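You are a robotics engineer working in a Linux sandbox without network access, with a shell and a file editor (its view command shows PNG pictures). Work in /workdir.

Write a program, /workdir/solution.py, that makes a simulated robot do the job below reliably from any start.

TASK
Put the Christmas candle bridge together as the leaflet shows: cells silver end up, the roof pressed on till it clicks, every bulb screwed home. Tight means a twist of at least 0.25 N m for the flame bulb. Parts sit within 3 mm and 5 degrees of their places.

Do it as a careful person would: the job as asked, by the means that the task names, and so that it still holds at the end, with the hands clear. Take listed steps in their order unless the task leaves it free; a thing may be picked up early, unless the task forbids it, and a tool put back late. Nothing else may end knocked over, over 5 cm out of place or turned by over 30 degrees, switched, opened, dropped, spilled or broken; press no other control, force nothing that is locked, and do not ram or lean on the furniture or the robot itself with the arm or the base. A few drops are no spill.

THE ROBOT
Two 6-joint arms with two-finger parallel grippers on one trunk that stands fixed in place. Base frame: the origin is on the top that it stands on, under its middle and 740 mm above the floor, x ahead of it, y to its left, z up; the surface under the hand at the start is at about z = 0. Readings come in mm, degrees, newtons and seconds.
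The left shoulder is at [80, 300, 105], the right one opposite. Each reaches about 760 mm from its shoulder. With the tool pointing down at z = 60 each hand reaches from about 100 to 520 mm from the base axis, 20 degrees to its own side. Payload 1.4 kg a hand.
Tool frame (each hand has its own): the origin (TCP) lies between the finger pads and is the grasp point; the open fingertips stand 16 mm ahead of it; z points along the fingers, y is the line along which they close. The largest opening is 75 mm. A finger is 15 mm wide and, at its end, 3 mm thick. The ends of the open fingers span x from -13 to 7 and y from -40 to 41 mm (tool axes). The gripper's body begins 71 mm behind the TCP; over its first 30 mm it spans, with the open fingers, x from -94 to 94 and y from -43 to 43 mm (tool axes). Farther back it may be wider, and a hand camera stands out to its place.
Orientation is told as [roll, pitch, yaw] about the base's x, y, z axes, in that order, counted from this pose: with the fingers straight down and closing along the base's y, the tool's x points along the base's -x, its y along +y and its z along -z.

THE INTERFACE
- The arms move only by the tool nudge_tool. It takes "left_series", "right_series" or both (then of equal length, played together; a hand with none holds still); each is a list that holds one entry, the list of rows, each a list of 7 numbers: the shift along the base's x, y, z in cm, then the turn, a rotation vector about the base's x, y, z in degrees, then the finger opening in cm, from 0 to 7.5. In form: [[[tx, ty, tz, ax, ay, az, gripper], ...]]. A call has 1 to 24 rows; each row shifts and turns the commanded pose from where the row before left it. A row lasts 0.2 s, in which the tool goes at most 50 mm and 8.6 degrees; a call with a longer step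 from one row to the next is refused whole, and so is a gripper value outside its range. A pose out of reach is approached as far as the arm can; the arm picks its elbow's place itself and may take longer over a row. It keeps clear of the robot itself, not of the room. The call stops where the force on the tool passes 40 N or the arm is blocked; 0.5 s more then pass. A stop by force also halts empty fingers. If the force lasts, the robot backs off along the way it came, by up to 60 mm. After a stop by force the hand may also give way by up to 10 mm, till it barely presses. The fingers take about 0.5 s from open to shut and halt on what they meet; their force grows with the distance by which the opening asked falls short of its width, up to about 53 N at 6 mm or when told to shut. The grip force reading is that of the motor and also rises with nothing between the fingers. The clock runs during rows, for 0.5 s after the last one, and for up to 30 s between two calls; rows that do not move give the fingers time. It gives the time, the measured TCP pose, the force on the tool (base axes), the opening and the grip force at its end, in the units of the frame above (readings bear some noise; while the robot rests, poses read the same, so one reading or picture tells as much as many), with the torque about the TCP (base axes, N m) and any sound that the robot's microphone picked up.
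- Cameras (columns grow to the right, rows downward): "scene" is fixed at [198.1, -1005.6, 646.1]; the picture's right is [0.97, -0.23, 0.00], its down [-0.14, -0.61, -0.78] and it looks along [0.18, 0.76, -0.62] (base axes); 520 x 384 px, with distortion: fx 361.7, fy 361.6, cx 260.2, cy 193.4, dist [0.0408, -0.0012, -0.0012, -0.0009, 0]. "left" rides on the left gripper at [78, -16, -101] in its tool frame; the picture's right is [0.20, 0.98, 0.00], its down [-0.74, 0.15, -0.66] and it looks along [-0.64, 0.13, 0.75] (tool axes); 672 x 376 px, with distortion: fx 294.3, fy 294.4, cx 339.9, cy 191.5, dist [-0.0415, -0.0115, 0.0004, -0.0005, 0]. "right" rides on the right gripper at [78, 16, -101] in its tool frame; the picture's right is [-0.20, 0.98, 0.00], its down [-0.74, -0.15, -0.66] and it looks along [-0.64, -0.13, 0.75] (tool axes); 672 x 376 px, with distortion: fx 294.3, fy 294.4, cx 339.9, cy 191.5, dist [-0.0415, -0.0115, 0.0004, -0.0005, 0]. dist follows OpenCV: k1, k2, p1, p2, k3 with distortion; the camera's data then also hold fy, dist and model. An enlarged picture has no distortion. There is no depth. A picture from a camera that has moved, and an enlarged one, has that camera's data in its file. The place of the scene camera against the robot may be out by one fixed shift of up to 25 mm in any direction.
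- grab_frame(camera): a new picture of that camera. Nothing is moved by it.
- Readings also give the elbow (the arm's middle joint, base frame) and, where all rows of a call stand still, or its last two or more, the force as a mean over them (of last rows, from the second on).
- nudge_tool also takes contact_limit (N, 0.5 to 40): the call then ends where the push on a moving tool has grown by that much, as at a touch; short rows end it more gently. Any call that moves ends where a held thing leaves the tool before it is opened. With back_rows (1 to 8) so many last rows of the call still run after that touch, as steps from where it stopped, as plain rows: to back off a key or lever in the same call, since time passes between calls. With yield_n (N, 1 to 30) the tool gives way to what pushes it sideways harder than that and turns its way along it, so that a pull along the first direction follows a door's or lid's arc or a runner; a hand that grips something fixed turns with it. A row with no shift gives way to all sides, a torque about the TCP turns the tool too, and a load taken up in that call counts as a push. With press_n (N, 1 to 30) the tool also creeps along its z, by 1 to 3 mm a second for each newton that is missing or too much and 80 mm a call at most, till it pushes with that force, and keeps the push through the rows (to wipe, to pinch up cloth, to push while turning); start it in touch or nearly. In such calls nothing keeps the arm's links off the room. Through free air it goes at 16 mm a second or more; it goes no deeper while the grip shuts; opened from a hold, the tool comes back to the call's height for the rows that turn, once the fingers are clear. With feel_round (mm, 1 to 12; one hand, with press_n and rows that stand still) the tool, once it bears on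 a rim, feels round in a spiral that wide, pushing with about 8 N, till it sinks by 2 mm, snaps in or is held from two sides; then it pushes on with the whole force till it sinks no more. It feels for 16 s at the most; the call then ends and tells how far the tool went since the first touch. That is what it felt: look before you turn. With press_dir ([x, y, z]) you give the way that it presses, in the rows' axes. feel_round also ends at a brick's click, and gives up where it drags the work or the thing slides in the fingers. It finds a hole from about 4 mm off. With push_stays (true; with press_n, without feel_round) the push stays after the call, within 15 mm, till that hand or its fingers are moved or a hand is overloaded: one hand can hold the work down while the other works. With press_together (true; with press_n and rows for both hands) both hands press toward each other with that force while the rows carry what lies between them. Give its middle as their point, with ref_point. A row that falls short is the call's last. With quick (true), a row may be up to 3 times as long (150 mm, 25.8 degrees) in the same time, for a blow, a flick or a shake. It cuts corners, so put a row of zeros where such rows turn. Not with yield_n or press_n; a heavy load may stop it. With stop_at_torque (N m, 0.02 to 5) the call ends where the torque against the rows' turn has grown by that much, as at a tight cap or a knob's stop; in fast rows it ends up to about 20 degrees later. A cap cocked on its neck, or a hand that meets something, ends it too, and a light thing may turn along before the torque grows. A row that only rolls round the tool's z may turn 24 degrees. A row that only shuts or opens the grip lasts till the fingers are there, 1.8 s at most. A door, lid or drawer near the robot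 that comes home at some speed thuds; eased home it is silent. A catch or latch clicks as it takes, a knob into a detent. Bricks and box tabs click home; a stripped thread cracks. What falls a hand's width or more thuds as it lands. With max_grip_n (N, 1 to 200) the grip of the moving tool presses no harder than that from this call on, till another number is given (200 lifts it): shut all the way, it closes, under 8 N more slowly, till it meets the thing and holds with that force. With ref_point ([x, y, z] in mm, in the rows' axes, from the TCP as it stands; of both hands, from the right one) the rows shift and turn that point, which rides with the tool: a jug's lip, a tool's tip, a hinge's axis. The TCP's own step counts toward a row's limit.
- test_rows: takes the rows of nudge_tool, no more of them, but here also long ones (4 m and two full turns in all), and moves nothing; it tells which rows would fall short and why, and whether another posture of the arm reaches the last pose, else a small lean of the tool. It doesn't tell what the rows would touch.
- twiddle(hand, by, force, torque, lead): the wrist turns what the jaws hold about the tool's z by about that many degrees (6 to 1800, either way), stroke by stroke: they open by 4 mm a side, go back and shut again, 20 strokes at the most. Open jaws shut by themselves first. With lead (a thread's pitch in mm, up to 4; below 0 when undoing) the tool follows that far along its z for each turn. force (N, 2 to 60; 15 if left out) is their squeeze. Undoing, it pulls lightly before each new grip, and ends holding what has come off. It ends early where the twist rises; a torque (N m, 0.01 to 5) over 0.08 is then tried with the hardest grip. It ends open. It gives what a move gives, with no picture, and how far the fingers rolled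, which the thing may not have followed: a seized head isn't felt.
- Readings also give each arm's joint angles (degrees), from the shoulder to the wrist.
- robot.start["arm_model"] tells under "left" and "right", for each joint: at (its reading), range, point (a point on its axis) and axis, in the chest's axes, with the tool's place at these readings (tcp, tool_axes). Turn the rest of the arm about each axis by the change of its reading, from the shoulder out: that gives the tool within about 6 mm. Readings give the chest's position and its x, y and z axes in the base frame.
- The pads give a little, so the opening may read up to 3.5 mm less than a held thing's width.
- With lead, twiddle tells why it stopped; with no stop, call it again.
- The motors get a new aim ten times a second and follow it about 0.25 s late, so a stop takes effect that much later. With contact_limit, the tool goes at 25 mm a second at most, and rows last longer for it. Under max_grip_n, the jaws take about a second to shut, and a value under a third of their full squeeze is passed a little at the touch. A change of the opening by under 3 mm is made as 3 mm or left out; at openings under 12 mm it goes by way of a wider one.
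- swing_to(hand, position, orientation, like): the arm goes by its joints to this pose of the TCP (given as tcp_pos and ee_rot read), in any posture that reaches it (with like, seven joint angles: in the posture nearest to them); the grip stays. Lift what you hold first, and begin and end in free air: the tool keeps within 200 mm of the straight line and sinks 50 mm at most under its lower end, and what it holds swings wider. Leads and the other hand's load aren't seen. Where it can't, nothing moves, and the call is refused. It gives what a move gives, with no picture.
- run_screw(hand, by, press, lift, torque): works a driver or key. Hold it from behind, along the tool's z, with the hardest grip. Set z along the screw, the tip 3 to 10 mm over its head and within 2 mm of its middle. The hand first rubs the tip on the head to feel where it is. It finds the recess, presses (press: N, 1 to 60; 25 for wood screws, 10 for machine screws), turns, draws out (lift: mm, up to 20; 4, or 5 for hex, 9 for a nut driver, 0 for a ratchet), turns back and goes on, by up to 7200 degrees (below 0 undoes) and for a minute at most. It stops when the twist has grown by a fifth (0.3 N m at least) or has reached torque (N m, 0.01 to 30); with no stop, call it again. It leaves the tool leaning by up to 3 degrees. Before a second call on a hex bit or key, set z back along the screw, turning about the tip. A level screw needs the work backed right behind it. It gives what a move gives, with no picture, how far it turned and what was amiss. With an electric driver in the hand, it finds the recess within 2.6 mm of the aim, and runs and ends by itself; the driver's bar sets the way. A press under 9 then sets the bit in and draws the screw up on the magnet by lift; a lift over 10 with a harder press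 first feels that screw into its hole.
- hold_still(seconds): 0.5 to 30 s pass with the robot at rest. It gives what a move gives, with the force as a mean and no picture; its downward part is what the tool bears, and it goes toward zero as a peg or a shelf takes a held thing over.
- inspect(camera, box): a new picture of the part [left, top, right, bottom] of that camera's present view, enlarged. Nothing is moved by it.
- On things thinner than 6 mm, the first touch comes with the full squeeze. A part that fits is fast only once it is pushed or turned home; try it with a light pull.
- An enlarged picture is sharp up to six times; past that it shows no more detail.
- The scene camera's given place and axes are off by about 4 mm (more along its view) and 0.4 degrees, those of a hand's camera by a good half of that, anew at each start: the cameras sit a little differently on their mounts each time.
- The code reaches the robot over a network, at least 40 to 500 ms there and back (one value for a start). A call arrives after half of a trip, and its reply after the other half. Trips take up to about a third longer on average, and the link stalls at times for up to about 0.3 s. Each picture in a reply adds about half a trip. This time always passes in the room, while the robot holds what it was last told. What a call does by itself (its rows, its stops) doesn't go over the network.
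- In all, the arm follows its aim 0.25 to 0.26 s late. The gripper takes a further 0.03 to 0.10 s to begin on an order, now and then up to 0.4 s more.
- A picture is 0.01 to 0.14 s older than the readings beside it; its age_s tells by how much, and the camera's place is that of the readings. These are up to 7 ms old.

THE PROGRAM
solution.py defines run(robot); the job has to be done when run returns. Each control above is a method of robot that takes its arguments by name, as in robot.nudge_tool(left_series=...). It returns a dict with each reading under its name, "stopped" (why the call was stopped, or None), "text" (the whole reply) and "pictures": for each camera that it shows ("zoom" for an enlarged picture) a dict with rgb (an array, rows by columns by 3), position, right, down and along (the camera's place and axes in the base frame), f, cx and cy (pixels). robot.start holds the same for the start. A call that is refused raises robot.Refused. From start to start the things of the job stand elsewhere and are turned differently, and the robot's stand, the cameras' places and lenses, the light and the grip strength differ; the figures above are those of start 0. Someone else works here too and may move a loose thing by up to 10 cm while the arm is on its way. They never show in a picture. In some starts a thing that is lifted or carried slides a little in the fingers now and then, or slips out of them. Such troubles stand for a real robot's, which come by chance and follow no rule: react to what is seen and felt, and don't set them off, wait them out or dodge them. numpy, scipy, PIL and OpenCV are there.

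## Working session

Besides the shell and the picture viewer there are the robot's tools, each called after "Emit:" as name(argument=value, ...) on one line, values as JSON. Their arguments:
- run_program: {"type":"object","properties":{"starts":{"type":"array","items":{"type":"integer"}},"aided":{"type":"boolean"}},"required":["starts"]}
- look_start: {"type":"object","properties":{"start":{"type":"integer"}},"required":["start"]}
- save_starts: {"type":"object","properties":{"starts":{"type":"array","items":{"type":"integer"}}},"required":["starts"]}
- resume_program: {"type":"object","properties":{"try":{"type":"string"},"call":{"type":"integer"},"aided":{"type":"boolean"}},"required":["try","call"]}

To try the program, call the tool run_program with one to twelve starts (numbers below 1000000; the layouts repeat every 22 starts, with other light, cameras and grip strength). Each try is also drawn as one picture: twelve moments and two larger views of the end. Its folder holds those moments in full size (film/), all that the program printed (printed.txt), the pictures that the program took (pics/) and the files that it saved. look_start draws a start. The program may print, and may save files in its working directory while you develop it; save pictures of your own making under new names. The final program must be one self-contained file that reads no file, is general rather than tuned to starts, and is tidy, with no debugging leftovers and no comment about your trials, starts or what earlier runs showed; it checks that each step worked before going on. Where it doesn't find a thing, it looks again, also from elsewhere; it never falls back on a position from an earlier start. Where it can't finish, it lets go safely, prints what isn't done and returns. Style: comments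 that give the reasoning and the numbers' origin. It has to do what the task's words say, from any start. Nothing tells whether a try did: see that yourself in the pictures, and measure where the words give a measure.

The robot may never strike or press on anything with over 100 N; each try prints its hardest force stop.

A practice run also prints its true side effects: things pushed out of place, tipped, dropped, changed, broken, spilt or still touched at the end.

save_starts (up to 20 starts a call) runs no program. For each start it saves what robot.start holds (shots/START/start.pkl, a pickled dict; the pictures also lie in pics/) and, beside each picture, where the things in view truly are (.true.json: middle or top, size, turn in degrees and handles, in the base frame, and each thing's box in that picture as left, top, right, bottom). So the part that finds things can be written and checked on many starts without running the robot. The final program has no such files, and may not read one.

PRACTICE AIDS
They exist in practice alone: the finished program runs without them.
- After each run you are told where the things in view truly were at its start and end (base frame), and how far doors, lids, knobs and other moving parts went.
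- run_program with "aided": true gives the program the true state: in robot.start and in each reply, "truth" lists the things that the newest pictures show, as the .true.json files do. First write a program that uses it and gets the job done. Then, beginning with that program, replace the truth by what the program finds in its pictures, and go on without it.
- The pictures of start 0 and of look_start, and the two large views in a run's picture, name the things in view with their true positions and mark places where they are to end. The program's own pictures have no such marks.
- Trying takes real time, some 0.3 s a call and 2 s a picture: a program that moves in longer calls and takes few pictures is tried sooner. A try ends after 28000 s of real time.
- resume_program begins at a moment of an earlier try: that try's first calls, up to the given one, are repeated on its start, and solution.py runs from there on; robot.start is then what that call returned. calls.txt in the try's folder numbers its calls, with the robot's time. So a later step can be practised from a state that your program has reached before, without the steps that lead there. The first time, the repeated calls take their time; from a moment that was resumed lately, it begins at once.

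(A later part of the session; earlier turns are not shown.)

```bash
cd /workdir && cat src/g_scene.py
```

```text
# ---------------------------------------------------------------- keeping track of what is where

class Scene:
    """The things on the table, kept up to date from the hands' pictures."""
    CELL_SIZE = 6.0  # of the floor map

    def __init__(self, robot):
        self.robot, self.belief = robot, Belief()
        self.hands = [Hand(robot, name, self.belief) for name in HANDS]
        self.gains = {name: balance(data) for name, data in robot.start["pictures"].items()}
        self.things, self.bridge, self.leaflet, self.site = [], None, None, None

    def loose(self, kind):
        """The things of this kind that wait on the table and were seen often enough to be sure of, best seen first."""
        return sorted((t for t in self.things if t.kind is kind and t.sightings >= 3 and t.place is None and not t.holder),
                      key=lambda t: -t.sightings)

    def placed(self):
        return [t for t in self.things if t.place is not None]

    def where(self, thing):
        if thing.holder:
            return thing.holder.tool() @ thing.grip
        return thing.T if thing.place is None else self.bridge.T @ thing.place

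    def forget(self, thing):
        if thing in self.things:
            self.things.remove(thing)
        self.belief.remove(thing)

    def picture(self, hand, data, opening=None):
        return hand.lens(Picture(data, self.gains[hand.hand]), opening)

    def others(self, pic, thing):
        """What may hide part of the thing."""
        eye, found = pic.T[:3, 3], []
        ray = apply(self.where(thing), thing.kind.centre) - eye
        there = [(t.kind, self.where(t)) for t in self.things + [self.leaflet] * bool(self.leaflet) if t is not thing]
        for kind, T in there + [(LINK, pose(X)) for hand in self.hands for X in arm_balls(*hand.links(hand.q)[1:])[0]]:
            to = apply(T, kind.centre) - eye
            if norm(to - ray * np.clip(to @ ray / (ray @ ray), 0, 1)) < kind.radius + thing.kind.radius:
                found.append((kind.pieces, T))
        return found

    def fit(self, pic, thing, S, begin=None):
        """Fit the thing's edges, searching as far as the covariance S lets its corners stray."""
        T, kind = self.where(thing), thing.kind
        scale = pic.scale(T[:3, 3])
        stray = math.sqrt(np.trace(S[:3, :3]) / 2 + np.trace(S[3:, 3:]) * kind.radius ** 2 / 3) * min(scale, 5.0)
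        reach = np.clip(2 + 2 * stray, 3, 16) if begin is None else np.clip(0.13 * kind.radius * min(scale, 5.0), 4, 16)
        reaches = np.geomspace(reach, 2, 2 + int(reach / 4.5)).round().astype(int)
        return fit_edges([(pic, self.others(pic, thing))], kind.pieces, T, S, reaches, begin)

    def colours(self, pic, thing, T):
        """Of the pixels where its body should show at T: the shares in its own colour and in the table's, and their number."""
        mask = cv2.erode(pic.paint(pic.blank(), thing.kind.body, T), np.ones((3, 3), np.uint8))
        v, u = np.nonzero(mask & (pic.covered == 0))
        step = 1 + len(u) // 150
        v, u = v[::step], u[::step]
        rays, depth = pic.rays(np.c_[u, v]), np.full((2, len(u)), np.inf)
        for pieces, S in [(thing.kind.pieces, T), *self.others(pic, thing)]:
            for s in pieces:
                if isinstance(s, Solid):
                    row = int(S is not T or s not in thing.kind.body)
                    depth[row] = np.minimum(depth[row], s.entry(apply(inv(S), pic.T[:3, 3]), rays @ S[:3, :3]))
        v, u = v[depth[0] < depth[1]], u[depth[0] < depth[1]]
        if len(u) == 0:
            return 0.0, 0.0, 0
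        return pic.shades[thing.kind.shade][v, u].mean(), pic.shades["table"][v, u].mean(), len(u) * step

    def track(self, hand, pic, thing, begin=None):
        """Look for a thing where it should be. True if it is there, False if it is not, None if the picture cannot tell."""
        H, S = self.belief.seen_from(hand, thing)
        fit = self.fit(pic, thing, S, begin)
        own, table, count = self.colours(pic, thing, fit.T)
        step = gap(thing.T, fit.T)
        if fit.hits >= 10 and fit.share > 0.55 and own > 0.35 and step @ np.linalg.solve(S, step) < 40:
            self.belief.absorb(H, S, step, fit.info)
            pic.T = hand.eye()
            thing.sightings, thing.misses = thing.sightings + 1, 0
            self.snap(thing)
            return True
        own, table, count = self.colours(pic, thing, thing.T)
        return False if count > 40 and (table > 0.5 or own < 0.2) else None

    def snap(self, thing):
        """Once a thing's height and tilt are plain, and they are those of a rest, it is taken to rest exactly so."""
        doubt = self.belief.doubt(thing)
        if not 0.3 ** 2 < doubt[2, 2] < 1.6 ** 2 or thing.sightings < 3:
            return
        for rest, _ in thing.kind.rests:
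            up = thing.T[:3, :3] @ rest[2, :3]
            centre = apply(thing.T, thing.kind.centre)
            T = turned(thing.T, rotvec(turn_between(up, EZ)), centre)
            drop = T[2, 3] - rest[2, 3]
            if angle(up, EZ) < 5 * DEG and abs(drop) < 2.6:
                self.belief.pin(None, thing, shifted(T, -drop * EZ), spread((300, 300, 0.25), (0.3, 0.3, 60)))

    def add(self, kind, T):
        thing = Thing(kind, T)
        self.belief.add(thing, first_doubt(kind, T))
        self.things.append(thing)
        return thing

    def on_the_table(self, pic, X):
        """Whether a thing could stand at X and be seen there."""
        eye, p, M = pic.T[:3, 3], apply(inv(self.site), X), inv(self.leaflet.T)
        return ((TABLE[0] < p[:2]).all() and (p[:2] < TABLE[1]).all() and norm(X - eye) < 750 and norm(X[:2]) > 60
                and not any((np.abs(X - hand.base[:3, 3])[:2] < (42, 108)).all() for hand in self.hands)
                and not LEAFLET.pieces[0].hides(apply(M, eye), apply(M, X[None]))[0])

    def explained(self, pic, missed=(), colours=None):
        """The pixels on known things, or on their pieces of these colours."""
        mask = pic.blank()
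        for thing in self.things:
            if thing not in missed:
                pic.paint(mask, [s for s in thing.kind.pieces if not colours or s.colour in colours], self.where(thing))
        return pic.grown(mask, 2) > 0

    def discover(self, hand, pic, missed):
        """Find things in the holders' seats, and in the patches of colour that no known thing explains."""
        for thing in [t for t in self.things if t.kind.seats and t not in missed]:
            for kind, at in thing.kind.seats:
                T = thing.T @ pose(at)
                if (not any(norm(self.where(t)[:3, 3] - T[:3, 3]) < 15 for t in self.things if t.kind is kind and t not in missed)
                        and self.colours(pic, Thing(kind, T), T)[0] > 0.3):
                    self.admit(hand, pic, [(kind, T)], missed)
        paper = pic.paint(pic.blank(), LEAFLET.pieces, self.leaflet.T) > 0
        for shade, kinds, alike in (("wood", HOLDERS, ("wood", "yellow")), ("dark", [ROOF], None), ("green", [CELL], ("green",)),
                                    ("white", [SLEEVE], ("white", "silver", "slate", None)),
                                    ("gold", [DISH, BULB], ("yellow",)), ("warm", [DISH, BULB], ("wood", "yellow"))):
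            patches = pic.shades[shade] & ~self.explained(pic, missed, alike) & (pic.covered == 0)
            votes = np.where(patches, 1, np.where(self.explained(pic, missed) | (pic.covered > 0), -0.2, -1)).astype(np.float32)
            _, _, stats, centres = cv2.connectedComponentsWithStats(patches.astype(np.uint8) if shade == "green" else pic.grown(pic.grown(patches & ~paper, -1), 1))
            for (_, _, w, h, area), uv in zip(stats[1:], centres[1:]):
                X = pic.on_level(uv, 15)
                fitting = [k for k in kinds if 0.2 < area / pic.scale(X) ** 2 / k.face < (6 if k in PARTS else 2.2)]
                if fitting and self.on_the_table(pic, X):
                    matches = [(score, k, T) for k in fitting for T, score in match_outline(pic, k, votes, uv, max(w, h) / 2)]
                    self.admit(hand, pic, [m[1:] for m in sorted(matches, key=lambda m: -m[0])[:3] if m[0] > 0.45], missed)

    def admit(self, hand, pic, matches, missed):
        """Take the match whose edges bear it out best for a new thing; it replaces one that was not found there."""
        things, best, best_score = self.things, None, 0
        self.things = [t for t in things if t not in missed]
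        for kind, T in matches:
            if pic.shows(pic.project(apply(T, kind.inside))).mean() > 0.85:
                trial = Thing(kind, T)
                fit = self.fit(pic, trial, first_doubt(kind, T), T)
                own, _, count = self.colours(pic, trial, fit.T)
                pure = own > (0.45 if kind is CELL else 0.62)  # a cell is so slim that its surroundings bleed into it
                score = fit.hits - 0.6 * fit.total
                if fit.hits >= 12 and fit.share > 0.68 and score > best_score and pure and count > 8 and abs(fit.T[2, 3] - T[2, 3]) < 22:
                    best, best_score = (kind, T, fit.T), score
        self.things = things
        if best:
            kind, T, fitted = best
            for old in [t for t in missed if t in things and t.kind.shade == kind.shade]:
                if norm(apply(old.T, old.kind.centre) - apply(fitted, kind.centre)) < 0.8 * max(kind.radius, old.kind.radius):
                    self.forget(old)
            thing = self.add(kind, T)
            if not self.track(hand, pic, thing, fitted):
                self.forget(thing)

    def track_bridge(self, hand, pic):
        if pic.shows(pic.project(apply(self.bridge.T, STEPS))).sum() < 2 and pic.shades["red"].mean() < 0.04:
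            return None
        seen = self.track(hand, pic, self.bridge)
        if not seen and not pic.enlarged:
            T, score = find_bridge(pic)
            if score > 0.5:
                seen = self.track(hand, pic, self.bridge, T)
        return seen

    def study(self, hand, pic):
        """Take in a picture. Returns the things that it shows."""
        seen = [self.bridge] if self.track_bridge(hand, pic) else []
        if self.leaflet is None:
            return seen
        missed = []
        for thing in sorted(self.things, key=lambda t: -t.sightings):
            centre = apply(thing.T, thing.kind.centre)
            if thing is self.bridge or thing.holder or thing.place is not None or norm(centre - pic.T[:3, 3]) > 750:
                continue
            if not pic.shows(pic.project(apply(thing.T, thing.kind.inside))).any():
                continue
            found = self.track(hand, pic, thing)
            (seen if found else missed).append(thing)
            thing.misses += found is False
        if not pic.enlarged:
            before = set(self.things)
            self.discover(hand, pic, missed)
            seen += [t for t in self.things if t not in before]
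        for thing in missed:
            if thing.misses > (thing.sightings > 2):
                self.forget(thing)
        # Where two entries have run together, the smaller or less seen one was the other thing, or a part of it.
        for thing in seen:
            X = apply(thing.T, thing.kind.inside)
            for other in self.things:
                seated = thing.T[2, 2] > 0.9 and any(kind is thing.kind for kind, _ in other.kind.seats)
                size = round(other.kind.radius / thing.kind.radius - 1)
                if other is not thing and not seated and (size, other.sightings) >= (0, thing.sightings * (size == 0)):
                    Y = apply(inv(self.where(other)), X)
                    if norm(Y[0]) < 2 * other.kind.radius + 60 and (other.kind.pieces[0].distance(Y) < 0).mean() > 0.33:
                        self.forget(thing)
                        break
        return [t for t in seen if t in self.things]

    def find_leaflet(self, pics):
        """Lay the pictures on the table's plane; the leaflet's front edge is where the table gives way to paper."""
        xs, ys = (np.arange(lo, hi, self.CELL_SIZE) for lo, hi in TABLE.T)
        X = apply(self.site, np.stack(np.meshgrid(xs, ys, [0.0], indexing="ij"), -1)[:, :, 0])
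        table, paper = np.zeros((2, len(xs), len(ys)))
        for pic in pics:
            uv = pic.project(X)
            ok = pic.shows(uv) & (np.linalg.norm(X - pic.T[:3, 3], axis=-1) < 750)
            u, v = np.round(uv[ok]).astype(int).T
            table[ok] += pic.shades["table"][v, u]
            paper[ok] += pic.shades["white"][v, u]
        votes = np.clip(paper, 0, 1) - np.clip(table, 0, 2)
        best, best_score = None, -9e9
        x, y = np.meshgrid(np.arange(-12, 13) * self.CELL_SIZE, np.arange(-44, 45) * self.CELL_SIZE, indexing="ij")
        for yaw in np.arange(-14, 15, 2) * DEG:
            ahead, aside = x * math.cos(yaw) + y * math.sin(yaw), np.abs(y * math.cos(yaw) - x * math.sin(yaw))
            stencil = 1.5 * ((0 < ahead) & (ahead < 30) & (aside < 212)) - 0.5 * ((np.abs(ahead) < 30) & (aside < 250))
            _, score, _, (j, i) = cv2.minMaxLoc(cv2.filter2D(votes, -1, stencil, borderType=cv2.BORDER_CONSTANT))
            if score > best_score:
                best, best_score = self.site @ on_table(xs[i], ys[j], yaw), score
        self.leaflet = Thing(LEAFLET, best)


def first_doubt(kind, T):
    """How far a match may be off. Parts may stand on something or lean against it; round ones need no roll."""
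    if kind not in PARTS:
        return spread((60, 60, 0.05), (0.02, 0.02, 10))
    tilt = 3 if T[2, 2] > 0.9 else 14
    return spread((40, 40, 7 if kind is SLEEVE else 4), 0) + spread(0, (tilt, tilt, 10 if kind is ROOF else 0.01), T[:3, :3])


def find_bridge(pic):
    """The bridge's pose from one picture alone, and its score."""
    red = pic.shades["red"]
    # Bare table speaks against the bridge; anything else may be an arm in front of it.
    votes = np.where(red, 1, np.where(pic.shades["table"], -1, -0.3)).astype(np.float32) * (pic.covered == 0)
    _, _, stats, centres = cv2.connectedComponentsWithStats(pic.grown(red, 1))
    found = [(None, 0.0)]
    for k in 1 + np.argsort(-stats[1:, cv2.CC_STAT_AREA])[:2]:
        X = pic.on_level(centres[k], 30)
        if norm(X[:2]) < 900 and stats[k, cv2.CC_STAT_AREA] > 0.12 * BRIDGE.face * pic.scale(X) ** 2:
            found += match_outline(pic, BRIDGE, votes, centres[k], 60 * pic.scale(X))
    return max(found, key=lambda f: f[1])
```

```bash
cd /workdir && cat src/h_crew.py src/i_plan.py
```

```text
# ---------------------------------------------------------------- moving about and looking round

def clarity(rays):
    """How well a thing shows at the end of each ray, up to 1: near, and at a slant, since from above a cell is just a dot."""
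    distance = np.linalg.norm(rays, axis=-1)
    slant = np.linalg.norm(rays[..., :2], axis=-1) / distance
    return (distance < 680) * np.minimum((380 / distance) ** 2, 1) * np.clip(slant / 0.55, 0.4, 1)


class Crew(Scene):
    """Both arms at the table: one works while the other keeps out of the way."""
    CRUISE = 75.0  # between two jobs a hand stays above this height: a sleeve on a peg reaches to 74 mm

    def __init__(self, robot):
        super().__init__(robot)
        self.rng, self.album, self.parked = np.random.default_rng(0), [], set()
        self.grid = self.wants = None
        self.perches = {hand: self.lookouts(hand) for hand in self.hands}

    def room(self, hand, without=(), floor=0.0, now=False):
        """The obstacles for one arm, with the other arm where it is parked, or where it is `now`."""
        fixed = [rod(58, (-12, 0, 0), (-12, 0, 115)), rod(30, (22, 0, 60), (-175, 0, 600))]  # the mast between the arms
        for arm in self.hands:
            foot = arm.base[:3, 3] * (1, 1, 0)
            fixed += [rod(50, foot, foot + 140 * EZ), slab(foot - (40, 106, 0), foot + (40, 106, 22))]
            if arm is not hand and (now or arm.parking is not None):
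                fixed += arm.prisms(arm.q if now else arm.parking)
        behind = [slab((TABLE[1, 0], -1500, 0), (900, 1500, 1500))]
        if self.leaflet is None:
            behind.append(slab((120, -690, 0), (900, 250, 300)))  # wherever behind the bridge it may stand
        fixed += [(self.site @ T, half, r) for T, half, r in behind]
        for thing in self.things + [self.leaflet] * bool(self.leaflet):
            if thing not in without and not thing.holder:
                fixed += [(self.where(thing) @ T, half, r) for T, half, r in thing.kind.prisms]
        return Room(hand, fixed, floor)

    def go(self, hand, q, floor=CRUISE, still=3, speed=45.0):
        """Bring an arm to the posture q by a free way."""
        if np.isnan(q).any():
            raise Trouble("out of reach")
        balls = hand.balls(None if hand.load else max(hand.opening, hand.reading("finger_gap")))
        way = find_route(self.room(hand, floor=floor, now=True), hand.q, q, balls, self.rng)
        if way is None and floor > 0:
            way = find_route(self.room(hand, now=True), hand.q, q, balls, self.rng)
        if way is None:
            raise Trouble("no free way")
        self.parked.discard(hand)
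        stop = hand.follow(np.array(way[1:]), speed, still)
        if stop:
            raise Trouble(f"the {hand.hand} arm was stopped on its way: {stop}")

    def find_parking(self, hand):
        """A raised posture that is turned outward as far as there is room, with the elbow over the arm's own foot."""
        Q = np.radians([(turn, back, 80 - back, 80, 90, 0) for back in (0, -15, -30) for turn in (-75, -95, -55, -115, -35, -135)])
        hand.parking = Q[np.argmax(np.minimum(self.room(hand).clearance(Q, hand.balls(75)), 22))]

    def park(self, hand):
        if hand not in self.parked:
            self.go(hand, hand.parking, still=0)
            self.parked.add(hand)

    def use(self, hand):
        for other in self.hands:
            if other is not hand:
                self.park(other)

    def look(self, hand):
        """Take a picture and learn from it. Returns the things seen."""
        data = self.robot.grab_frame(camera=hand.hand)["pictures"][hand.hand]
        pic = self.picture(hand, data)
        seen = self.study(hand, pic)
        if self.leaflet is None:
            self.album.append((hand, [h.q for h in self.hands], hand.reading("finger_gap"), data))
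        else:
            self.tick_off(pic)
        return seen

    def enlarged(self, hand, X, size):
        """A picture of what lies within `size` mm of the points X."""
        whole = hand.lens()
        uv = whole.project(np.atleast_2d(X))
        half = np.ptp(uv, axis=0) / 2 + size * whole.scale(np.atleast_2d(X)[0])
        half = np.clip(max(half[0] / whole.w, half[1] / whole.h), 0.09, 0.41) * np.array([whole.w, whole.h])
        middle = np.clip((uv.min(0) + uv.max(0)) / 2, half + 1, (whole.w, whole.h) - half - 1)
        box = [int(a) for a in (*(middle - half), *(middle + half))]
        return self.picture(hand, self.robot.inspect(camera=hand.hand, box=box)["pictures"]["zoom"])

    def measure_fingers(self, hand):
        """Find the fingertips in the first pictures: the camera sits some 2 mm differently on its mount each time."""
        views = []
        for *_, data in [entry for entry in self.album if entry[0] is hand]:
            pic = Picture(data, self.gains[hand.hand])
            pic.T = pose()
            pic.covered[int(pic.c[1] + 0.34 * pic.f):] = 1  # farther back the fingers' shape is only roughly modelled
            views.append((pic, []))
        fit = fit_edges(views, fingers(hand.reading("finger_gap")), hand.tcp, spread(2, 0.15), (12, 8, 5, 3, 2))
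        if fit.share > 0.5:
            hand.tcp = fit.T

    def table_points(self):
        """Points spread over the part of the table that an arm can reach."""
        grid = np.stack(np.meshgrid(*(np.arange(lo + 15, hi, 30.0) for lo, hi in TABLE.T), [10.0]), -1).reshape(-1, 3)
        X = apply(self.site, grid)
        keep = np.min([np.linalg.norm(X - hand.foot, axis=1) for hand in self.hands], 0) < 760
        if self.leaflet:
            keep &= LEAFLET.pieces[0].distance(apply(inv(self.leaflet.T), X)) > 0
        return X[keep]

    def lookouts(self, hand):
        """Postures, but for the first joint, in which the camera looks down from 270 to 480 mm; few of all postures do."""
        Q = np.radians(self.rng.uniform((0, -45, 45, 35, 40, -112), (0, 40, 130, 84, 140, 112), (25000, 6)))
        eye = hand.forward(Q) @ hand.camera
        return Q[(eye[:, 2, 2] < -0.72) & (eye[:, 2, 3] > 270) & (eye[:, 2, 3] < 480)]

    def best_view(self, hand, X, wants, floor, with_bridge=False):
        """The posture that shows most of the wanted points X at little travel: it, its worth, and how well each point shows."""
        Q = self.rng.choice(self.perches[hand], 900)
        Q[:, 0] = np.radians(self.rng.uniform(-115, 85, len(Q)))
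        eye, lens = hand.eye(Q), hand.lens()
        keep = (eye @ hand.tcp)[:, 2, 3] > floor + 35

        def showing(eyes, points):
            C = apply(inv(eyes), points)
            return lens.shows(lens.pixels(C), 25) * clarity(points - eyes[:, None, :3, 3])

        if with_bridge:
            keep &= (showing(eye, apply(self.bridge.T, STEPS)) > 0).sum(1) >= 4
        Q, shown = Q[keep][:300], showing(eye[keep][:300], X)
        worth = shown @ wants / (1 + length(Q - hand.q) / 1500) * (length(Q - hand.q) > 60)
        room, order = self.room(hand, floor=floor), np.argsort(-worth)
        for some in (order[i:i + 30] for i in range(0, len(order), 30)):
            for k in some[room.clearance(Q[some], hand.balls()) > 25]:
                return Q[k], worth[k], shown[k]
        return None, 0.0, None

    def tick_off(self, pic):
        """Lower the wish to look again at the points of the table that this picture shows bare or explained."""
        uv = pic.project(self.grid)
        ok = pic.shows(uv, 10)
        u, v = np.round(uv[ok]).astype(int).T
        odd = pic.grown(pic.grown(~(pic.shades["table"] | self.explained(pic)), -1), 10)
        self.wants[ok] *= 1 - clarity(self.grid[ok] - pic.T[:3, 3]) * np.where(odd[v, u], 0.15, 0.9)

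    def search(self, done, near=None, most=40):
        """Look over the table from ever new places, first round the point `near`, until done() holds."""
        if near is not None:
            self.wants = 0.02 + (np.linalg.norm(self.grid - near, axis=1) < 150)
        for _ in range(most):
            if done():
                break
            # A thing that was seen only once or twice counts for as much as a hand's breadth of unseen table.
            unsure = [apply(t.T, t.kind.centre) for t in self.things if t.sightings < 3]
            X, wants = np.vstack([self.grid, *unsure]), np.r_[self.wants, np.full(len(unsure), 12 * self.wants.max())]
            views = {hand: self.best_view(hand, X, wants, 130) for hand in self.hands}
            hand = max(views, key=lambda h: views[h][1] * (0.5 if h in self.parked else 1))
            q, _, shown = views[hand]
            if q is not None:
                self.use(hand)
                self.go(hand, q, 110)
                self.look(hand)
                self.wants *= 1 - 0.3 * shown[:len(self.grid)]
        return done()

    def rise(self):
        """Lift both hands blindly. They start at the top of what they reach with the fingers down, so they also lean outward."""
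        for hand in self.hands:
            T, outward = hand.aim, rot(EZ * hand.sign * hand.q[0])
            hand.send([turned(shifted(T, 12 * k * EZ), outward @ EY * -3.2 * k * DEG, T[:3, 3] + 12 * k * EZ) for k in range(1, 11)], 0)

    def spot_bridge(self):
        """Look from high up until the bridge is found. These postures are drawn back and turned inward, so nothing is near."""
        for hand in self.hands[::-1]:
            home = hand.q
            for turn in (22, 45, 0):
                hand.follow(np.radians([[max(turn, hand.q[0] / DEG * (turn == 0)), -15, 92, 84, 62, 90]]), still=3)
                data = self.robot.grab_frame(camera=hand.hand)["pictures"][hand.hand]
                self.gains[hand.hand] = balance(data)
                pic = self.picture(hand, data)
                T, score = find_bridge(pic)
                if score > 0.33:
                    self.bridge = self.add(BRIDGE, T)
                    if self.track(hand, pic, self.bridge, T):
                        self.site = self.bridge.T
                        return
                    self.forget(self.bridge)
            hand.follow(home[None], still=0)
        raise Trouble("the bridge is nowhere to be seen")

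    def survey(self):
        """Calibrate both arms on the bridge, then find everything else."""
        self.rise()
        self.spot_bridge()
        for hand in self.hands:
            self.find_parking(hand)
        X = self.table_points()
        # The leaflet stands behind the bridge; its front edge has to be seen before anything goes lower.
        wants = 1.0 + 3 * (np.abs(apply(inv(self.site), X)[:, 0] - 100) < 70)
        for hand in self.hands[::-1]:
            self.use(hand)
            for k in range(7):
                q, _, shown = self.best_view(hand, X, wants, 215, with_bridge=k < 5)
                if q is not None:
                    self.go(hand, q, 190)
                    self.look(hand)
                    wants *= 1 - 0.6 * shown
                if k == 1:
                    self.measure_fingers(hand)
                    hand.set_opening(0, rows=1)  # shut fingers hide less
            self.site = self.bridge.T
        self.review()
        self.search(lambda: all(len(self.loose(kind)) >= kind.count for kind in PARTS))

    def review(self):
        """Go through the first pictures again, now that it is known where they were taken from."""
        now = {hand: hand.q for hand in self.hands}

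        def pictures():
            for hand, postures, opening, data in self.album:
                for arm, q in zip(self.hands, postures):
                    self.belief.arrive(arm, q)
                yield hand, self.picture(hand, data, opening)

        self.find_leaflet(pic for _, pic in pictures())
        self.grid = self.table_points()
        self.wants = np.ones(len(self.grid))
        for hand, pic in pictures():
            self.study(hand, pic)
            self.tick_off(pic)
        for hand, q in now.items():
            self.belief.arrive(hand, q)


# ---------------------------------------------------------------- choosing how to take a part, and where to bring it

class Hold:
    """The ways to take a kind of part across one width, as poses of the tool in the part's axes.

    Each row brings a point of the pads to the part's axis, `height` above its foot; each column is that row on the part
    turned so that it looks the same. `liked` is the lean against the axis at which the hand's camera sees both the
    part's foot and where it goes; a hold without one only serves to move the part on the table."""

    def __init__(self, width, height, rows, force, liked=None, turns=36, cost=0.0):
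        self.width, self.point, self.force, self.liked, self.cost = width, height * EZ, force, liked, cost
        self.grips = np.array([pose(self.point, R) @ pose(-np.array(pad, float)) for R, pad in rows])
        self.turns = pose(R=rot(np.outer(np.arange(turns) * 2 * math.pi / turns, EZ)))

    def tools(self, T, grips=None):
        """The tool's poses for the part at T, or at each of a stack of poses."""
        return T[..., None, None, :, :] @ self.turns @ (self.grips if grips is None else grips)[:, None]

    def awkwardness(self, grips):
        if self.liked is None:
            return np.full(len(grips), np.inf)
        return np.minimum(((np.arctan2(-grips[:, 2, 0], -grips[:, 2, 2]) / DEG - self.liked) / 25) ** 2, 5)


def from_above(pad, side=0.0):
    return [(tool_axes(side * DEG, lean * DEG), pad) for lean in np.arange(-30, 51, 5.0)]


def round_about(radius):
    """Rows at all leans, each as deep as lets the fingertip's corners stay 2.5 mm above the table that the part lies on."""
    rows = []
    for lean in np.arange(-140, 141, 5.0):
        lying_lean = abs(abs(lean) - 90) * DEG * (abs(lean) >= 40)
        beyond = (radius - 2.5 - 6 * math.sin(lying_lean)) / math.cos(lying_lean)
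        rows.append((tool_axes(0.0, lean * DEG), (0.5, 0, 16 - max(beyond, 3))))
    return rows


END_TO_END = [(rot(EX * side * math.pi / 2) @ rot(EZ * askew * DEG), (x, 0, 12)) for side in (-1, 1)
              for x, askew in ((-3.5, 0), (0, 0), (4, 0), (0, -8), (0, 8))]
HOLDS = {CELL: [Hold(14, 43, round_about(7), 25, 15), Hold(50, 25, END_TO_END, 10, turns=72, cost=3)],
         ROOF: [Hold(42.4, 16, from_above((0, 0, 8), 90), 30, 0, turns=2), Hold(68.4, 19, from_above((0, 0, 8)), 30, 15, turns=2, cost=3)],
         DISH: [Hold(41.3, 8.5, from_above((1, 0, 12.5)), 20, 20)],
         SLEEVE: [Hold(21.6, 45, round_about(10.8), 15, 35), Hold(61.5, 31, END_TO_END, 10, turns=72, cost=3)],
         BULB: [Hold(20.6, 24, round_about(10.3), 20, 60), Hold(54, 27, END_TO_END, 8, turns=72, cost=3)]}
RISE = 35.0  # the hand comes straight down from this high, and leaves so


class Goal:
    """A part's place in the bridge's axes; `depth` is how far it slides onto or into its seat."""

    def __init__(self, name, kind, at, depth):
        self.name, self.kind, self.place, self.depth = name, kind, pose(at), depth
        self.rise = max(depth + 10, RISE)


# In the leaflet's order; the low posts come before the high ones, so that the hand never reaches past a taller candle.
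GOALS = ([Goal(f"cell {k + 1}", CELL, hole - 33.9 * EZ, 33.9) for k, hole in enumerate(CELL_HOLES)]
         + [Goal("the roof", ROOF, COTTAGE + EAVES * EZ, LIP - EAVES)]
         + [Goal(f"{kind.name} {k + 1}", kind, STEPS[k] + z * EZ, depth)
            for kind, z, depth in ((DISH, 0, POST), (SLEEVE, 3, POST - 3), (BULB, POST - 9, 9)) for k in (0, 4, 1, 3, 2)])


class Planner(Crew):
    """Weighs holds and ways by one cost: 0 is easy, about 10 is barely possible."""
    DETOUR = 3.0  # what it costs to put a part down and take it again

    def effort(self, hand, tools, rise, opening, room=None):
        """The cost of bringing the tool straight down to each of these poses, from joints near their ends and from tight spots."""
        cost = np.full(tools.shape[:-2], np.inf)
        slant = np.abs(tools[..., 2, 1])
        which = np.nonzero((slant < 0.36) & (tools[..., 2, 2] < 0.3))
        Q = hand.solve(shifted(tools[which], np.linspace(0, rise, 3)[:, None, None] * EZ))
        leeway = hand.leeway(Q).min(0) / DEG
        ok = leeway > 2.5
        which, Q = tuple(i[ok] for i in which), Q[:, ok]
        cost[which] = (np.maximum(14 - leeway[ok], 0) / 6) ** 2 + (slant[which] / 0.12) ** 2
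        if ok.any():
            checked = Q if room else Q[:1]
            clear = (room or Room(hand, [])).clearances(checked.reshape(-1, 6), hand_balls(hand.sign, opening))
            clear = clear.reshape(len(checked), ok.sum(), -1).min(0)
            tight = np.maximum(np.r_[np.full(clear.shape[1] - 1, 9.0), 3.0] - clear, 0)
            cost[which] += np.where(clear.min(1) > 0.8, ((tight / 4.5) ** 2).sum(1), np.inf)
        return cost

    def fitting(self, hand, hold, goal, grips=None):
        """The cost of fitting the part with each hold, and the tool's poses at the end of it."""
        grips = hold.grips if grips is None else grips
        tools = hold.tools(self.bridge.T @ goal.place, grips)
        return self.effort(hand, tools, goal.rise, hold.width + 8, self.room(hand)) + hold.awkwardness(grips)[:, None], tools

    def poses_of(self, thing, hold, skew=0.0):
        """The poses that a loose part may be taken to have, with its x axis down if it lies.

        With a skew, they are turned on the table: closing fingers turn a light part until it lies along them."""
        T, kind = thing.T, thing.kind
        if kind is not ROOF and T[2, 2] < 0.995:
            T = T @ pose(R=rot(EZ * math.atan2(-T[2, 1], -T[2, 0])))
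        T = shifted(T, -min(apply(T, kind.pieces[0].corners)[:, 2].min(), 0) * EZ)
        poses = [T]
        if kind is SLEEVE and T[2, 2] < 0.5:
            poses.append(turned(T, T[:3, 0] * math.pi, apply(T, kind.centre)))
        if skew:
            poses = [turned(T, EZ * skew * side, apply(T, hold.point)) for T in poses for side in (-1, 1)
                     if hold.liked is not None and (kind is ROOF or T[2, 2] < 0.5)]
        return np.array(poses).reshape(-1, 4, 4)

    def blockers(self, thing):
        """The loose parts that lie on this one or lean over it."""
        balls = thing.kind.balls_at(thing.T)
        X = balls[:, :3] + np.array([10, 20, 35])[:, None, None] * EZ
        middle = apply(thing.T, thing.kind.centre)
        return [t for kind in PARTS for t in self.loose(kind) if t is not thing and apply(t.T, kind.centre)[2] > middle[2] + 3
                and Room(None, [(t.T @ T, half, r) for T, half, r in kind.prisms]).distances(X, balls[:, 3]).min() < -2.5]

    def free_poses(self, kind, without, count=90):
        """Ways for a part to rest on bare table, 55 mm from everything else."""
        X = self.grid[np.min([np.linalg.norm(self.grid - hand.foot, axis=1) for hand in self.hands], 0) < 480]
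        X = X[(np.abs(apply(inv(self.site), X)[:, :2] - TABLE.mean(0)) < np.ptp(TABLE, axis=0) / 2 - 70).all(1)]
        free = self.room(self.hands[0], without).distances(X[:, None], np.zeros(1), 90).min(1)
        X, free = X[free > 45], free[free > 45]
        # Where both arms reach, a part can change hands; such spots are few, so they are drawn more often.
        odds = (free / 90) ** 2 * (1 + 12 * (np.max([np.linalg.norm(X - hand.foot, axis=1) for hand in self.hands], 0) < 520))
        poses = []
        for x, y, _ in self.rng.choice(X, count, p=odds / odds.sum()):
            rest = kind.rests[self.rng.integers(len(kind.rests))][0]
            poses.append(on_table(x, y, self.rng.uniform(0, 2 * math.pi)) @ shifted(rest, -apply(rest, kind.centre) * (1, 1, 0)))
        return np.array(poses)

    def way_stations(self, goal, without, keep=10):
        """Free poses on the table from which the goal can be served at once, and what that costs."""
        poses = self.free_poses(goal.kind, without)
        fittings = [(hand, hold, self.fitting(hand, hold, goal)[0].min(1) + hold.cost) for hand in self.hands for hold in HOLDS[goal.kind]]

        def onward(poses, checked):
            costs = [np.full(len(poses), np.inf)]
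            for hand, hold, fitting in fittings:
                rows = fitting < fitting.min() + 4
                if rows.any():
                    tools = hold.tools(poses, hold.grips[rows])[:, :, ::1 + 2 * (goal.kind is DISH)]
                    effort = self.effort(hand, tools, RISE, hold.width + 12, self.room(hand, without) if checked else None)
                    costs.append((effort.min(2) + fitting[rows]).min(1))
            return np.min(costs, 0)

        rough = onward(poses, False)
        poses = poses[rough < min(rough.min() + 3, 30)][:3 * keep]
        return poses, onward(poses, True)

    def laying(self, hand, hold, stations, without, grips=None):
        """The cost of going on by way of each station with each hold, and the tool's poses there."""
        poses, onward = stations
        tools = hold.tools(poses, grips)
        effort = self.effort(hand, tools, RISE, hold.width + 10, self.room(hand, without))
        return effort + onward[:, None, None] + self.DETOUR, tools

    def takings(self, things, afterwards, skew=0.0):
        """The best way to take one of the things: (cost, hand, thing, hold, the part's pose and the tool's in the thing's axes).

        afterwards(hand, hold, rows) gives the cost of going on with each of these rows of the hold."""
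        best = (np.inf,)
        for hand in self.hands:
            for hold in HOLDS[things[0].kind]:
                found = []
                for thing in things:
                    poses = self.poses_of(thing, hold, skew)
                    tools = hold.tools(poses)
                    opening = min(hold.width + 12 + 25 * skew, 75)
                    found.append((thing, poses, tools, self.effort(hand, tools, RISE, opening, self.room(hand, [thing]))))
                rows = np.any([np.isfinite(effort).any((0, 2)) for *_, effort in found], 0)
                later = np.full(len(rows), np.inf)
                if rows.any():
                    later[rows] = afterwards(hand, hold, rows)
                for thing, poses, tools, effort in found:
                    cost = effort + later[:, None] + hold.cost + (skew / (12 * DEG)) ** 2 + 0.3 * (hand in self.parked) + 1.5 * thing.failures
                    if cost.size and cost.min() < best[0]:
                        k = np.unravel_index(cost.argmin(), cost.shape)
                        best = (cost[k], hand, thing, hold, inv(thing.T) @ poses[k[0]], inv(thing.T) @ tools[k])
        return best

    def choose(self, things, goal):
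        """The best way to take one of the things for this goal, at once or by way of the table."""
        best = self.takings(things, lambda hand, hold, rows: self.fitting(hand, hold, goal, hold.grips[rows])[0].min(1))
        stations = None
        for skew in np.radians([0, 12, 22, 32]):
            if best[0] < self.DETOUR + 2 + (skew / (12 * DEG)) ** 2:
                break
            stations = stations or self.way_stations(goal, [])
            other = self.takings(things, lambda hand, hold, rows: self.laying(hand, hold, stations, [], hold.grips[rows])[0]
                                 .min((0, 2), initial=np.inf), skew)
            best = min(best, other, key=lambda plan: plan[0])
        return best, stations
```

```bash
cd /workdir && cat src/j_hand.py src/k_fit.py tmp/hooks.py tmp/m5.py tmp/dbg.py tmp/rec.py b.sh build.sh py
```

```text
# ---------------------------------------------------------------- taking a part and putting it down

def in_axes(cov, R):
    """The covariance of a pose, told in axes in which its present axes are R."""
    B = np.kron(np.eye(2), R)
    return B @ cov @ B.T


def sliding(thing, shift, turn):
    """The covariance of a held part's pose after it has slid and turned between the pads by about so much."""
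    arm = -thing.grip[:3, :3] @ thing.hold.point
    turns = np.array([EX * 0.3, EY, EZ * 0.3]) * turn * DEG
    if thing.kind is not ROOF:
        turns = turns - np.outer(turns @ thing.grip[:3, 2], thing.grip[:3, 2])
    steps = np.vstack([np.c_[np.diag([shift, 0.4 * shift, shift]), np.zeros((3, 3))], np.c_[cross(turns, arm), turns]])
    return steps.T @ steps + spread(0.01, 0.01)


class Handler(Planner):
    """Takes parts, watches them in the hand, and lets them go."""

    def straight(self, hand, *goals, speed=30.0):
        """Move the tool along straight lines through these poses."""
        Q = np.vstack([hand.line(a, b) for a, b in zip((hand.tool(), *goals), goals)])
        if hand.leeway(Q).min() < -2 * DEG:
            raise Trouble("the way is out of reach")
        self.parked.discard(hand)
        stop = hand.follow(Q, speed)
        if stop:
            raise Trouble(f"the {hand.hand} hand was stopped: {stop}")

    def lift(self, hand, height=RISE):
        """Go straight up by this much, or as far as the joints allow."""
        Q = hand.line(hand.tool(), shifted(hand.tool(), height * EZ))
        Q = Q[np.cumprod(hand.leeway(Q) > min(hand.leeway(hand.q), 0)) > 0]
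        if len(Q):
            hand.follow(Q, 30)

    def peer(self, hand, thing):
        """Look closely at a loose thing. True if it is there."""
        pic = self.enlarged(hand, apply(thing.T, thing.kind.centre), thing.kind.radius + 6)
        return bool(self.track(hand, pic, thing))

    def holds(self, hand, hold):
        """Whether the fingers stand as far apart as on a part; the pads give by up to 3.5 mm."""
        return -5 < hand.reading("finger_gap") - hold.width < 3

    def watch(self, hand, pic):
        """Fit the part in the hand, allowing for more and more slip until the picture bears it out."""
        thing, tool = hand.load, hand.tool()
        fits = []
        for shift, turn in ((0.3, 0.7), (2.5, 6), (6, 16)):
            S = in_axes(thing.grip_doubt + sliding(thing, shift, turn), tool[:3, :3])
            fit = self.fit(pic, thing, S)
            fits.append((fit.share - 0.08 * len(fits), fit, S))
            if fit.share > 0.8:
                break
        _, fit, S = max(fits, key=lambda entry: entry[0])
        if fit.hits < 12 or fit.share < 0.55:
            return False
        thing.grip = inv(tool) @ fit.T
        thing.grip_doubt = in_axes(np.linalg.inv(np.linalg.inv(S) + fit.info), tool[:3, :3].T)
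        return True

    def check_load(self, hand):
        if not self.holds(hand, hand.load.hold):
            raise Trouble(f"the {hand.load.kind.name} has left the fingers")

    def take(self, hand, thing, hold, part, tool):
        """Pick a thing up; `part` and `tool` are the poses, in its axes, that it and the tool have once the fingers are shut."""
        self.use(hand)
        skew = angle(part[:3, 2] * np.sign(part[2, 2]), EZ) if thing.kind is not ROOF else abs(yaw_of(part))
        hand.opening = min(hold.width + 12 + 25 * skew, 75)
        self.go(hand, hand.solve(shifted(thing.T @ tool, RISE * EZ)))
        before = thing.T
        seen = thing in self.look(hand)
        if thing not in self.things or not (self.peer(hand, thing) or seen) or norm(gap(before, thing.T)[:3]) > 8:
            raise Trouble(f"the {thing.kind.name} is not where it was")
        self.straight(hand, shifted(thing.T @ tool, RISE * EZ), shifted(thing.T @ tool, EZ))
        self.peer(hand, thing)
        hand.settle(thing.T @ tool, 1.2)
        hand.set_opening(0, hold.force)
        if not self.holds(hand, hold):
            raise Trouble(f"the fingers did not close on the {thing.kind.name}")
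        grip = inv(hand.tool()) @ thing.T @ part
        # The pads bring the part to their middle and turn it until it lies along them.
        point = apply(grip, hold.point)
        if hold.liked is not None:
            line = grip[:3, :3] @ (inv(part) @ tool)[:3, 1] if thing.kind is ROOF else EY - grip[:3, 2] * grip[1, 2]
            grip = turned(grip, rotvec(turn_between(unit(line), EY)), point)
        self.belief.remove(thing)
        thing.holder, thing.hold, thing.grip, hand.load = hand, hold, shifted(grip, -point[1] * EY), thing
        thing.grip_doubt = sliding(thing, 1.0, 3)
        self.lift(hand)
        self.check_load(hand)
        self.watch(hand, self.enlarged(hand, apply(self.where(thing), thing.kind.centre), thing.kind.radius + 4))

    def set_free(self, thing, T, shift, turn):
        """The thing is loose again, at about T."""
        if thing.holder:
            thing.holder.load = None
        thing.T, thing.holder, thing.place, thing.misses = T, None, None, 0
        self.belief.add(thing, spread(shift, (turn, turn, turn if thing.kind is ROOF else 0.01), T[:3, :3]))

    def lay(self, hand, tool):
        """Put the part down on the table, where the tool has this pose."""
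        thing = hand.load
        self.go(hand, hand.solve(shifted(tool, RISE * EZ)))
        self.check_load(hand)
        self.look(hand)
        balls = thing.kind.balls_at(tool @ thing.grip)
        if self.room(hand).distances(balls[None, :, :3], balls[:, 3]).min() < 5:
            raise Trouble("the spot is no longer free")
        self.straight(hand, shifted(tool, 4 * EZ))
        hand.press(3)
        hand.set_opening(min(thing.hold.width + 10, 75))
        self.set_free(thing, self.where(thing), 2.5, 4)
        self.lift(hand)
        self.look(hand)


# ---------------------------------------------------------------- fitting a part to the bridge

class Fitter(Handler):
    """Parts have 0.7 mm of play and a move scatters by half of that, so each is lined up by sight and set down softly."""
    HOVER = 3.5

    def offset(self, hand, goal):
        """The held part's pose in the axes of its place."""
        return inv(self.bridge.T @ goal.place) @ self.where(hand.load)

    def jolt(self):
        """The bridge stands loose, so a touch may have moved it a little."""
        self.belief.loosen(self.bridge, spread((0.7, 0.7, 0), (0, 0, 0.2)))

    def track_closely(self, hand, pic):
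        """Fit the bridge to an enlarged picture, which shows little of its red. True if that worked."""
        H, S = self.belief.seen_from(hand, self.bridge)
        fit = self.fit(pic, self.bridge, S)
        if fit.hits < 25 or fit.share < 0.55:
            return False
        self.belief.absorb(H, S, gap(self.bridge.T, fit.T), fit.info)
        pic.T = hand.eye()
        return True

    def sight(self, hand, goal):
        """Measure the part and its seat in one enlarged picture, so that the arm's errors drop out."""
        thing = hand.load
        self.check_load(hand)
        pic = self.enlarged(hand, [apply(self.bridge.T @ goal.place, goal.depth * EZ), apply(self.where(thing), thing.kind.centre)],
                            max(0.8 * thing.kind.radius, 16))
        self.watch(hand, pic)
        if not self.track_closely(hand, pic):
            self.belief.loosen(self.bridge, spread((4, 4, 0), (0, 0, 1)))
            if self.bridge not in self.look(hand):
                raise Trouble("the bridge is not where it was")

    def line_up(self, hand, goal, turn):
        """Bring the part just above its seat, upright and within half a millimetre."""
        for k in range(6):
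            wanted = self.bridge.T @ goal.place @ pose((goal.depth + self.HOVER) * EZ) @ turn
            miss = gap(self.where(hand.load), wanted)
            if norm(miss[:2]) < 0.45 + 0.1 * k and abs(miss[2]) < 2 + 0.3 * k and norm(miss[3:]) < (1.5 + 0.5 * k) * DEG:
                break
            if norm(miss[:3]) > 8 or norm(miss[3:]) > (1.5 + 0.5 * k) * DEG:
                self.straight(hand, wanted @ inv(hand.load.grip))
            else:
                hand.shift(miss[:3] * (1, 1, 0.7))
            self.sight(hand, goal)

    def thread(self, hand, goal):
        """Bring the held part to its seat and lower it until it bears."""
        thing = hand.load
        cost, tools = self.fitting(hand, thing.hold, goal, inv(thing.grip)[None])
        k = cost[0].argmin()
        self.go(hand, hand.solve(shifted(tools[0, k], goal.rise * EZ)))
        self.check_load(hand)
        self.look(hand)
        self.sight(hand, goal)
        for attempt in range(6):
            self.line_up(hand, goal, thing.hold.turns[k])
            hand.press(5, **({"feel_round": 3} if attempt in (3, 5) else {}))
            self.jolt()
            if self.offset(hand, goal)[2, 3] < goal.depth - 3:
                return
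            self.sight(hand, goal)
            self.lift(hand, self.HOVER + 4)
            self.sight(hand, goal)
        raise Trouble(f"the {thing.kind.name} does not go in")

    def release(self, hand, goal):
        thing = hand.load
        hand.set_opening(min(thing.hold.width + 8, 75))
        thing.holder, thing.place, hand.load = None, goal.place, None
        self.lift(hand)

# ---- development only: logging by wrapping; everything goes to dev.txt, important lines to the print
_log=open('dev.txt','w')
def say(c,*a): print(f'[{len(c.robot.log)+c.robot.first}]',*a,file=_log,flush=True)
def tell(c,*a): say(c,*a); print(*a)
def checkpoint(c):
    n=len(c.robot.log)+c.robot.first; dump_state(c,f'state{n}.pkl'); say(c,'checkpoint',n,'t',c.hands[0].reply['t'],c.hands[1].reply['t'],'cpu',round(time.process_time()))
def wrap_(cls,name,after=None,before=None):
    f=getattr(cls,name)
    def g(self,*a,**k):
        if before: before(self,*a,**k)
        r=f(self,*a,**k)
        if after: after(self,r,*a,**k)
        return r
    setattr(cls,name,g)
_C=[]
def extras(r): return {k:v for k,v in r.items() if not k.startswith(('left_','right_','chest','text','pictures','truth','stopped')) and k!='t' and 'joints allow' not in k}
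def status(h): return f"F{f2(h.reading('ft_force'),1)} M{f2(h.reading('ft_torque'))} gap {h.reading('finger_gap')} gf {h.reading('finger_force')} {h.reply['stopped'] or ''} {extras(h.reply) or ''}"
def off_(c,hand,goal):
    M=c.offset(hand,goal); return f"{f2(M[:3,3]-goal.depth*EZ,1)} tilt {f2(np.degrees(M[:2,2]),1)}"
def lean_of(G): return round(math.degrees(math.atan2(-G[2,0],-G[2,2])))
def _enl(c,pic,*a,**k): c.pic=pic
wrap_(Crew,'enlarged',_enl)
def _fit(c,fit,pic,thing,*a,**k): c.__dict__.setdefault('fits',{})[thing.kind.name]=f'{fit.hits}/{fit.total}'
wrap_(Scene,'fit',_fit)
def _sight(c,r,hand,goal):
    say(c,'  sight',off_(c,hand,goal),c.fits[hand.load.kind.name],c.fits['bridge']); snapshot(c,c.pic,[hand.load,c.bridge],'sight')
wrap_(Fitter,'sight',_sight)
def _goal(c,hand,goal): c.goal=goal; say(c,'thread',goal.name,'lean',lean_of(inv(hand.load.grip)))
wrap_(Fitter,'thread',None,_goal)
def _press(h,r,force,**k):
    c=_C[0]; say(c,'  press',force,k or '',off_(c,h,c.goal) if h.load and getattr(c,'goal',None) else '',status(h))
wrap_(Hand,'press',_press)
def _take0(c,hand,t,hold,P,G): c.goal=None; say(c,'take',t.kind.name,hand.hand,f2(t.T[:3,3],0),'tilt',round(angle(t.T[:3,2],EZ)/DEG),'lean',lean_of(inv(P)@G),'w',hold.width); c.g0=inv(G)@P
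def _take(c,r,hand,t,*a): say(c,'  taken',f2(gap(c.g0,t.grip)*[1,1,1,57,57,57],1),c.fits[t.kind.name],status(hand)); snapshot(c,c.pic,[t],'held')
wrap_(Handler,'take',_take,_take0)
def _peer(c,r,hand,t):
    if not r: say(c,'  peer failed',c.fits.get(t.kind.name)); snapshot(c,c.pic,[t],'peerfail')
wrap_(Handler,'peer',_peer)
def _stop(h,r,aims):
    if r or extras(h.reply): say(_C[0],'  !!',h.hand,r,status(h))
wrap_(Hand,'note',_stop)
_begin=begin
def begin(*a):
    c=_begin(*a); _C[:]=[c]; return c
_dump=dump_state
def dump_state(c,path): c.__dict__.pop('pic',None); _dump(c,path)
def fetch(c,goal):
    for leg in range(4):
        things=c.loose(goal.kind)
        if not things: c.search(lambda:c.loose(goal.kind)); things=c.loose(goal.kind)
        best,st=c.choose([t for t in things if not c.blockers(t)] or things,goal); cost,hand,t,hold,P,G=best; say(c,goal.name,'cost',round(cost,1))
        c.take(hand,t,hold,P,G); G=inv(t.grip)[None]
        f=c.fitting(hand,hold,goal,G)[0].min()
        if st is None and f<10: return hand
        l,tools=c.laying(hand,hold,st or c.way_stations(goal,[]),[],G)
        if f<=l.min(initial=np.inf): return hand
        k=np.unravel_index(l.argmin(),l.shape); say(c,'lay',f2(tools[k][:3,3],0),f,l.min()); c.lay(hand,tools[k])
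def done_look(c,hand,t):
    pic=c.enlarged(hand,apply(c.where(t),t.kind.centre),t.kind.radius+14); c.track_closely(hand,pic)
    fit=c.fit(pic,t,spread(2,2)); snapshot(c,pic,[t,c.bridge],'done'); M=inv(c.where(t))@fit.T; say(c,'  done',fit.hits,fit.total,f2(M[:3,3],1),f2(np.degrees(M[:2,2]),1))
def run(robot):
    c=begin(robot,Fitter)
    try:
        c.survey(); checkpoint(c)
        for goal in (GOALS[:5]+GOALS[7:9]+GOALS[12:13]):
            hand=fetch(c,goal); t=hand.load; c.thread(hand,goal)
            if goal.kind is ROOF:
                hand.set_opening(0,50)
                for f in (12,18,24,30): hand.press(f)
            else: hand.press(10)
            c.release(hand,goal); done_look(c,hand,t); checkpoint(c)
    except Exception: traceback.print_exc()
    c.robot.save()

# ---- development only
def _draw(c,pic,things,k=1.0):
    im=cv2.resize(cv2.cvtColor(pic.rgb.clip(0,255).astype(np.uint8),cv2.COLOR_RGB2BGR),None,fx=k,fy=k)
    for t in things:
        X,uv,n,o=edge_points(pic,t.kind.pieces,c.where(t),c.others(pic,t),8)
        for p in uv: cv2.circle(im,tuple(np.round(((p+.5)*k-.5)*8).astype(int).tolist()),10,(0,255,0) if t is not c.bridge else (255,255,0),-1,cv2.LINE_AA,shift=3)
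    return im
def snapshot(c,pic,things,name):
    cv2.imwrite(f'd{len(c.robot.log)+c.robot.first:04d}_{name}.jpg',_draw(c,pic,things))
def f2(v,n=2): return np.round(np.asarray(v,float),n).tolist()
def say(c,*a): print(f'[{len(c.robot.log)+c.robot.first}]',*a)
def status(h): return f"F{f2(h.reading('ft_force'),1)} M{f2(h.reading('ft_torque'))} gap {h.reading('finger_gap')} gf {h.reading('finger_force')} stop {h.reply['stopped']} "+' '.join(f'{k}={v}' for k,v in h.reply.items() if 'sound' in k or 'heard' in k)
def checkpoint(c):
    n=len(c.robot.log)+c.robot.first; dump_state(c,f'state{n}.pkl'); print('checkpoint',n)
def begin(robot,cls,resume=None):
    R=Recorder(robot); R.first=0
    if resume is None or robot.start['t']==0: c=cls(R)
    else:
        R.first=resume[1]; c=load_state(f'/workdir/runs/{resume[0]}/state{resume[1]}.pkl',R,cls)
    R.state=lambda:{h.hand:h.q for h in c.hands}
    return c

# ---- development only: records every call with its reply
import pickle, time, traceback
class Recorder:
    def __init__(s, robot): s.robot=robot; s.start=robot.start; s.Refused=robot.Refused; s.log=[]; s.truth={}; s.take(robot.start)
    def take(s,r):
        for t in r.get('truth',[]): s.truth[t['name'],tuple(t['centre'])]=t
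    def __getattr__(s,name):
        def f(**k):
            r=getattr(s.robot,name)(**k); s.take(r); s.log.append((name,k,{**{a:b for a,b in r.items() if a!='truth'},'pictures':{c:{a:b for a,b in p.items() if a!='rgb'} for c,p in r.get('pictures',{}).items()}},s.state() if r.get('pictures') else None)); return r
        return f
    def state(s): return None
    def save(s,**k): pickle.dump(dict(**k,first=s.__dict__.get('first',0),start=s.start,log=s.log,truth=s.truth),open('log.pkl','wb'))
class _P(pickle.Pickler):
    def persistent_id(s,o):
        if isinstance(o,Kind): return ('kind',o.name)
        if isinstance(o,Recorder) or type(o).__name__=='Dummy': return ('robot',)
        if isinstance(o,type) and globals().get(o.__name__) is o: return ('class',o.__name__)
        if 'Hold' in globals() and isinstance(o,Hold): return ('hold',)+[(k.name,i) for k in HOLDS for i,h in enumerate(HOLDS[k]) if h is o][0]
        if 'Goal' in globals() and isinstance(o,Goal): return ('goal',o.name)
def dump_state(c,path):
    album,c.album=c.album,[]; shots=c.__dict__.pop('shots',None); per,c.perches=c.perches,{h:p[:1500].astype(np.float32) for h,p in c.perches.items()}
    with open(path,'wb') as f: _P(f).dump(c)
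    c.album=album; c.perches=per
    if shots: c.shots=shots
def load_state(path,robot,cls=None):
    kinds={k.name:k for k in PARTS+HOLDERS+(BRIDGE,LEAFLET)}
    class U(pickle.Unpickler):
        def persistent_load(s,p):
            return {'kind':lambda:kinds[p[1]],'robot':lambda:robot,'class':lambda:globals()[p[1]],'hold':lambda:HOLDS[kinds[p[1]]][p[2]],'goal':lambda:[g for g in GOALS if g.name==p[1]][0]}[p[0]]()
    c=U(open(path,'rb')).load()
    if cls: c.__class__=cls
    c.perches={h:p.astype(float) for h,p in c.perches.items()}
    return c
#!/bin/bash
cd /workdir; ./build.sh src/[a-z]_*.py tmp/rec.py tmp/dbg.py tmp/hooks.py "$@"
#!/bin/bash
# usage: build.sh file... -> solution.py
cat "$@" > /workdir/solution.py; python3 -m py_compile /workdir/solution.py
#!/bin/bash
cd /workdir; OMP_NUM_THREADS=1 OPENBLAS_NUM_THREADS=1 PYTHONPATH=/workdir:/workdir/tmp:$PYTHONPATH exec python3 "$@"
```

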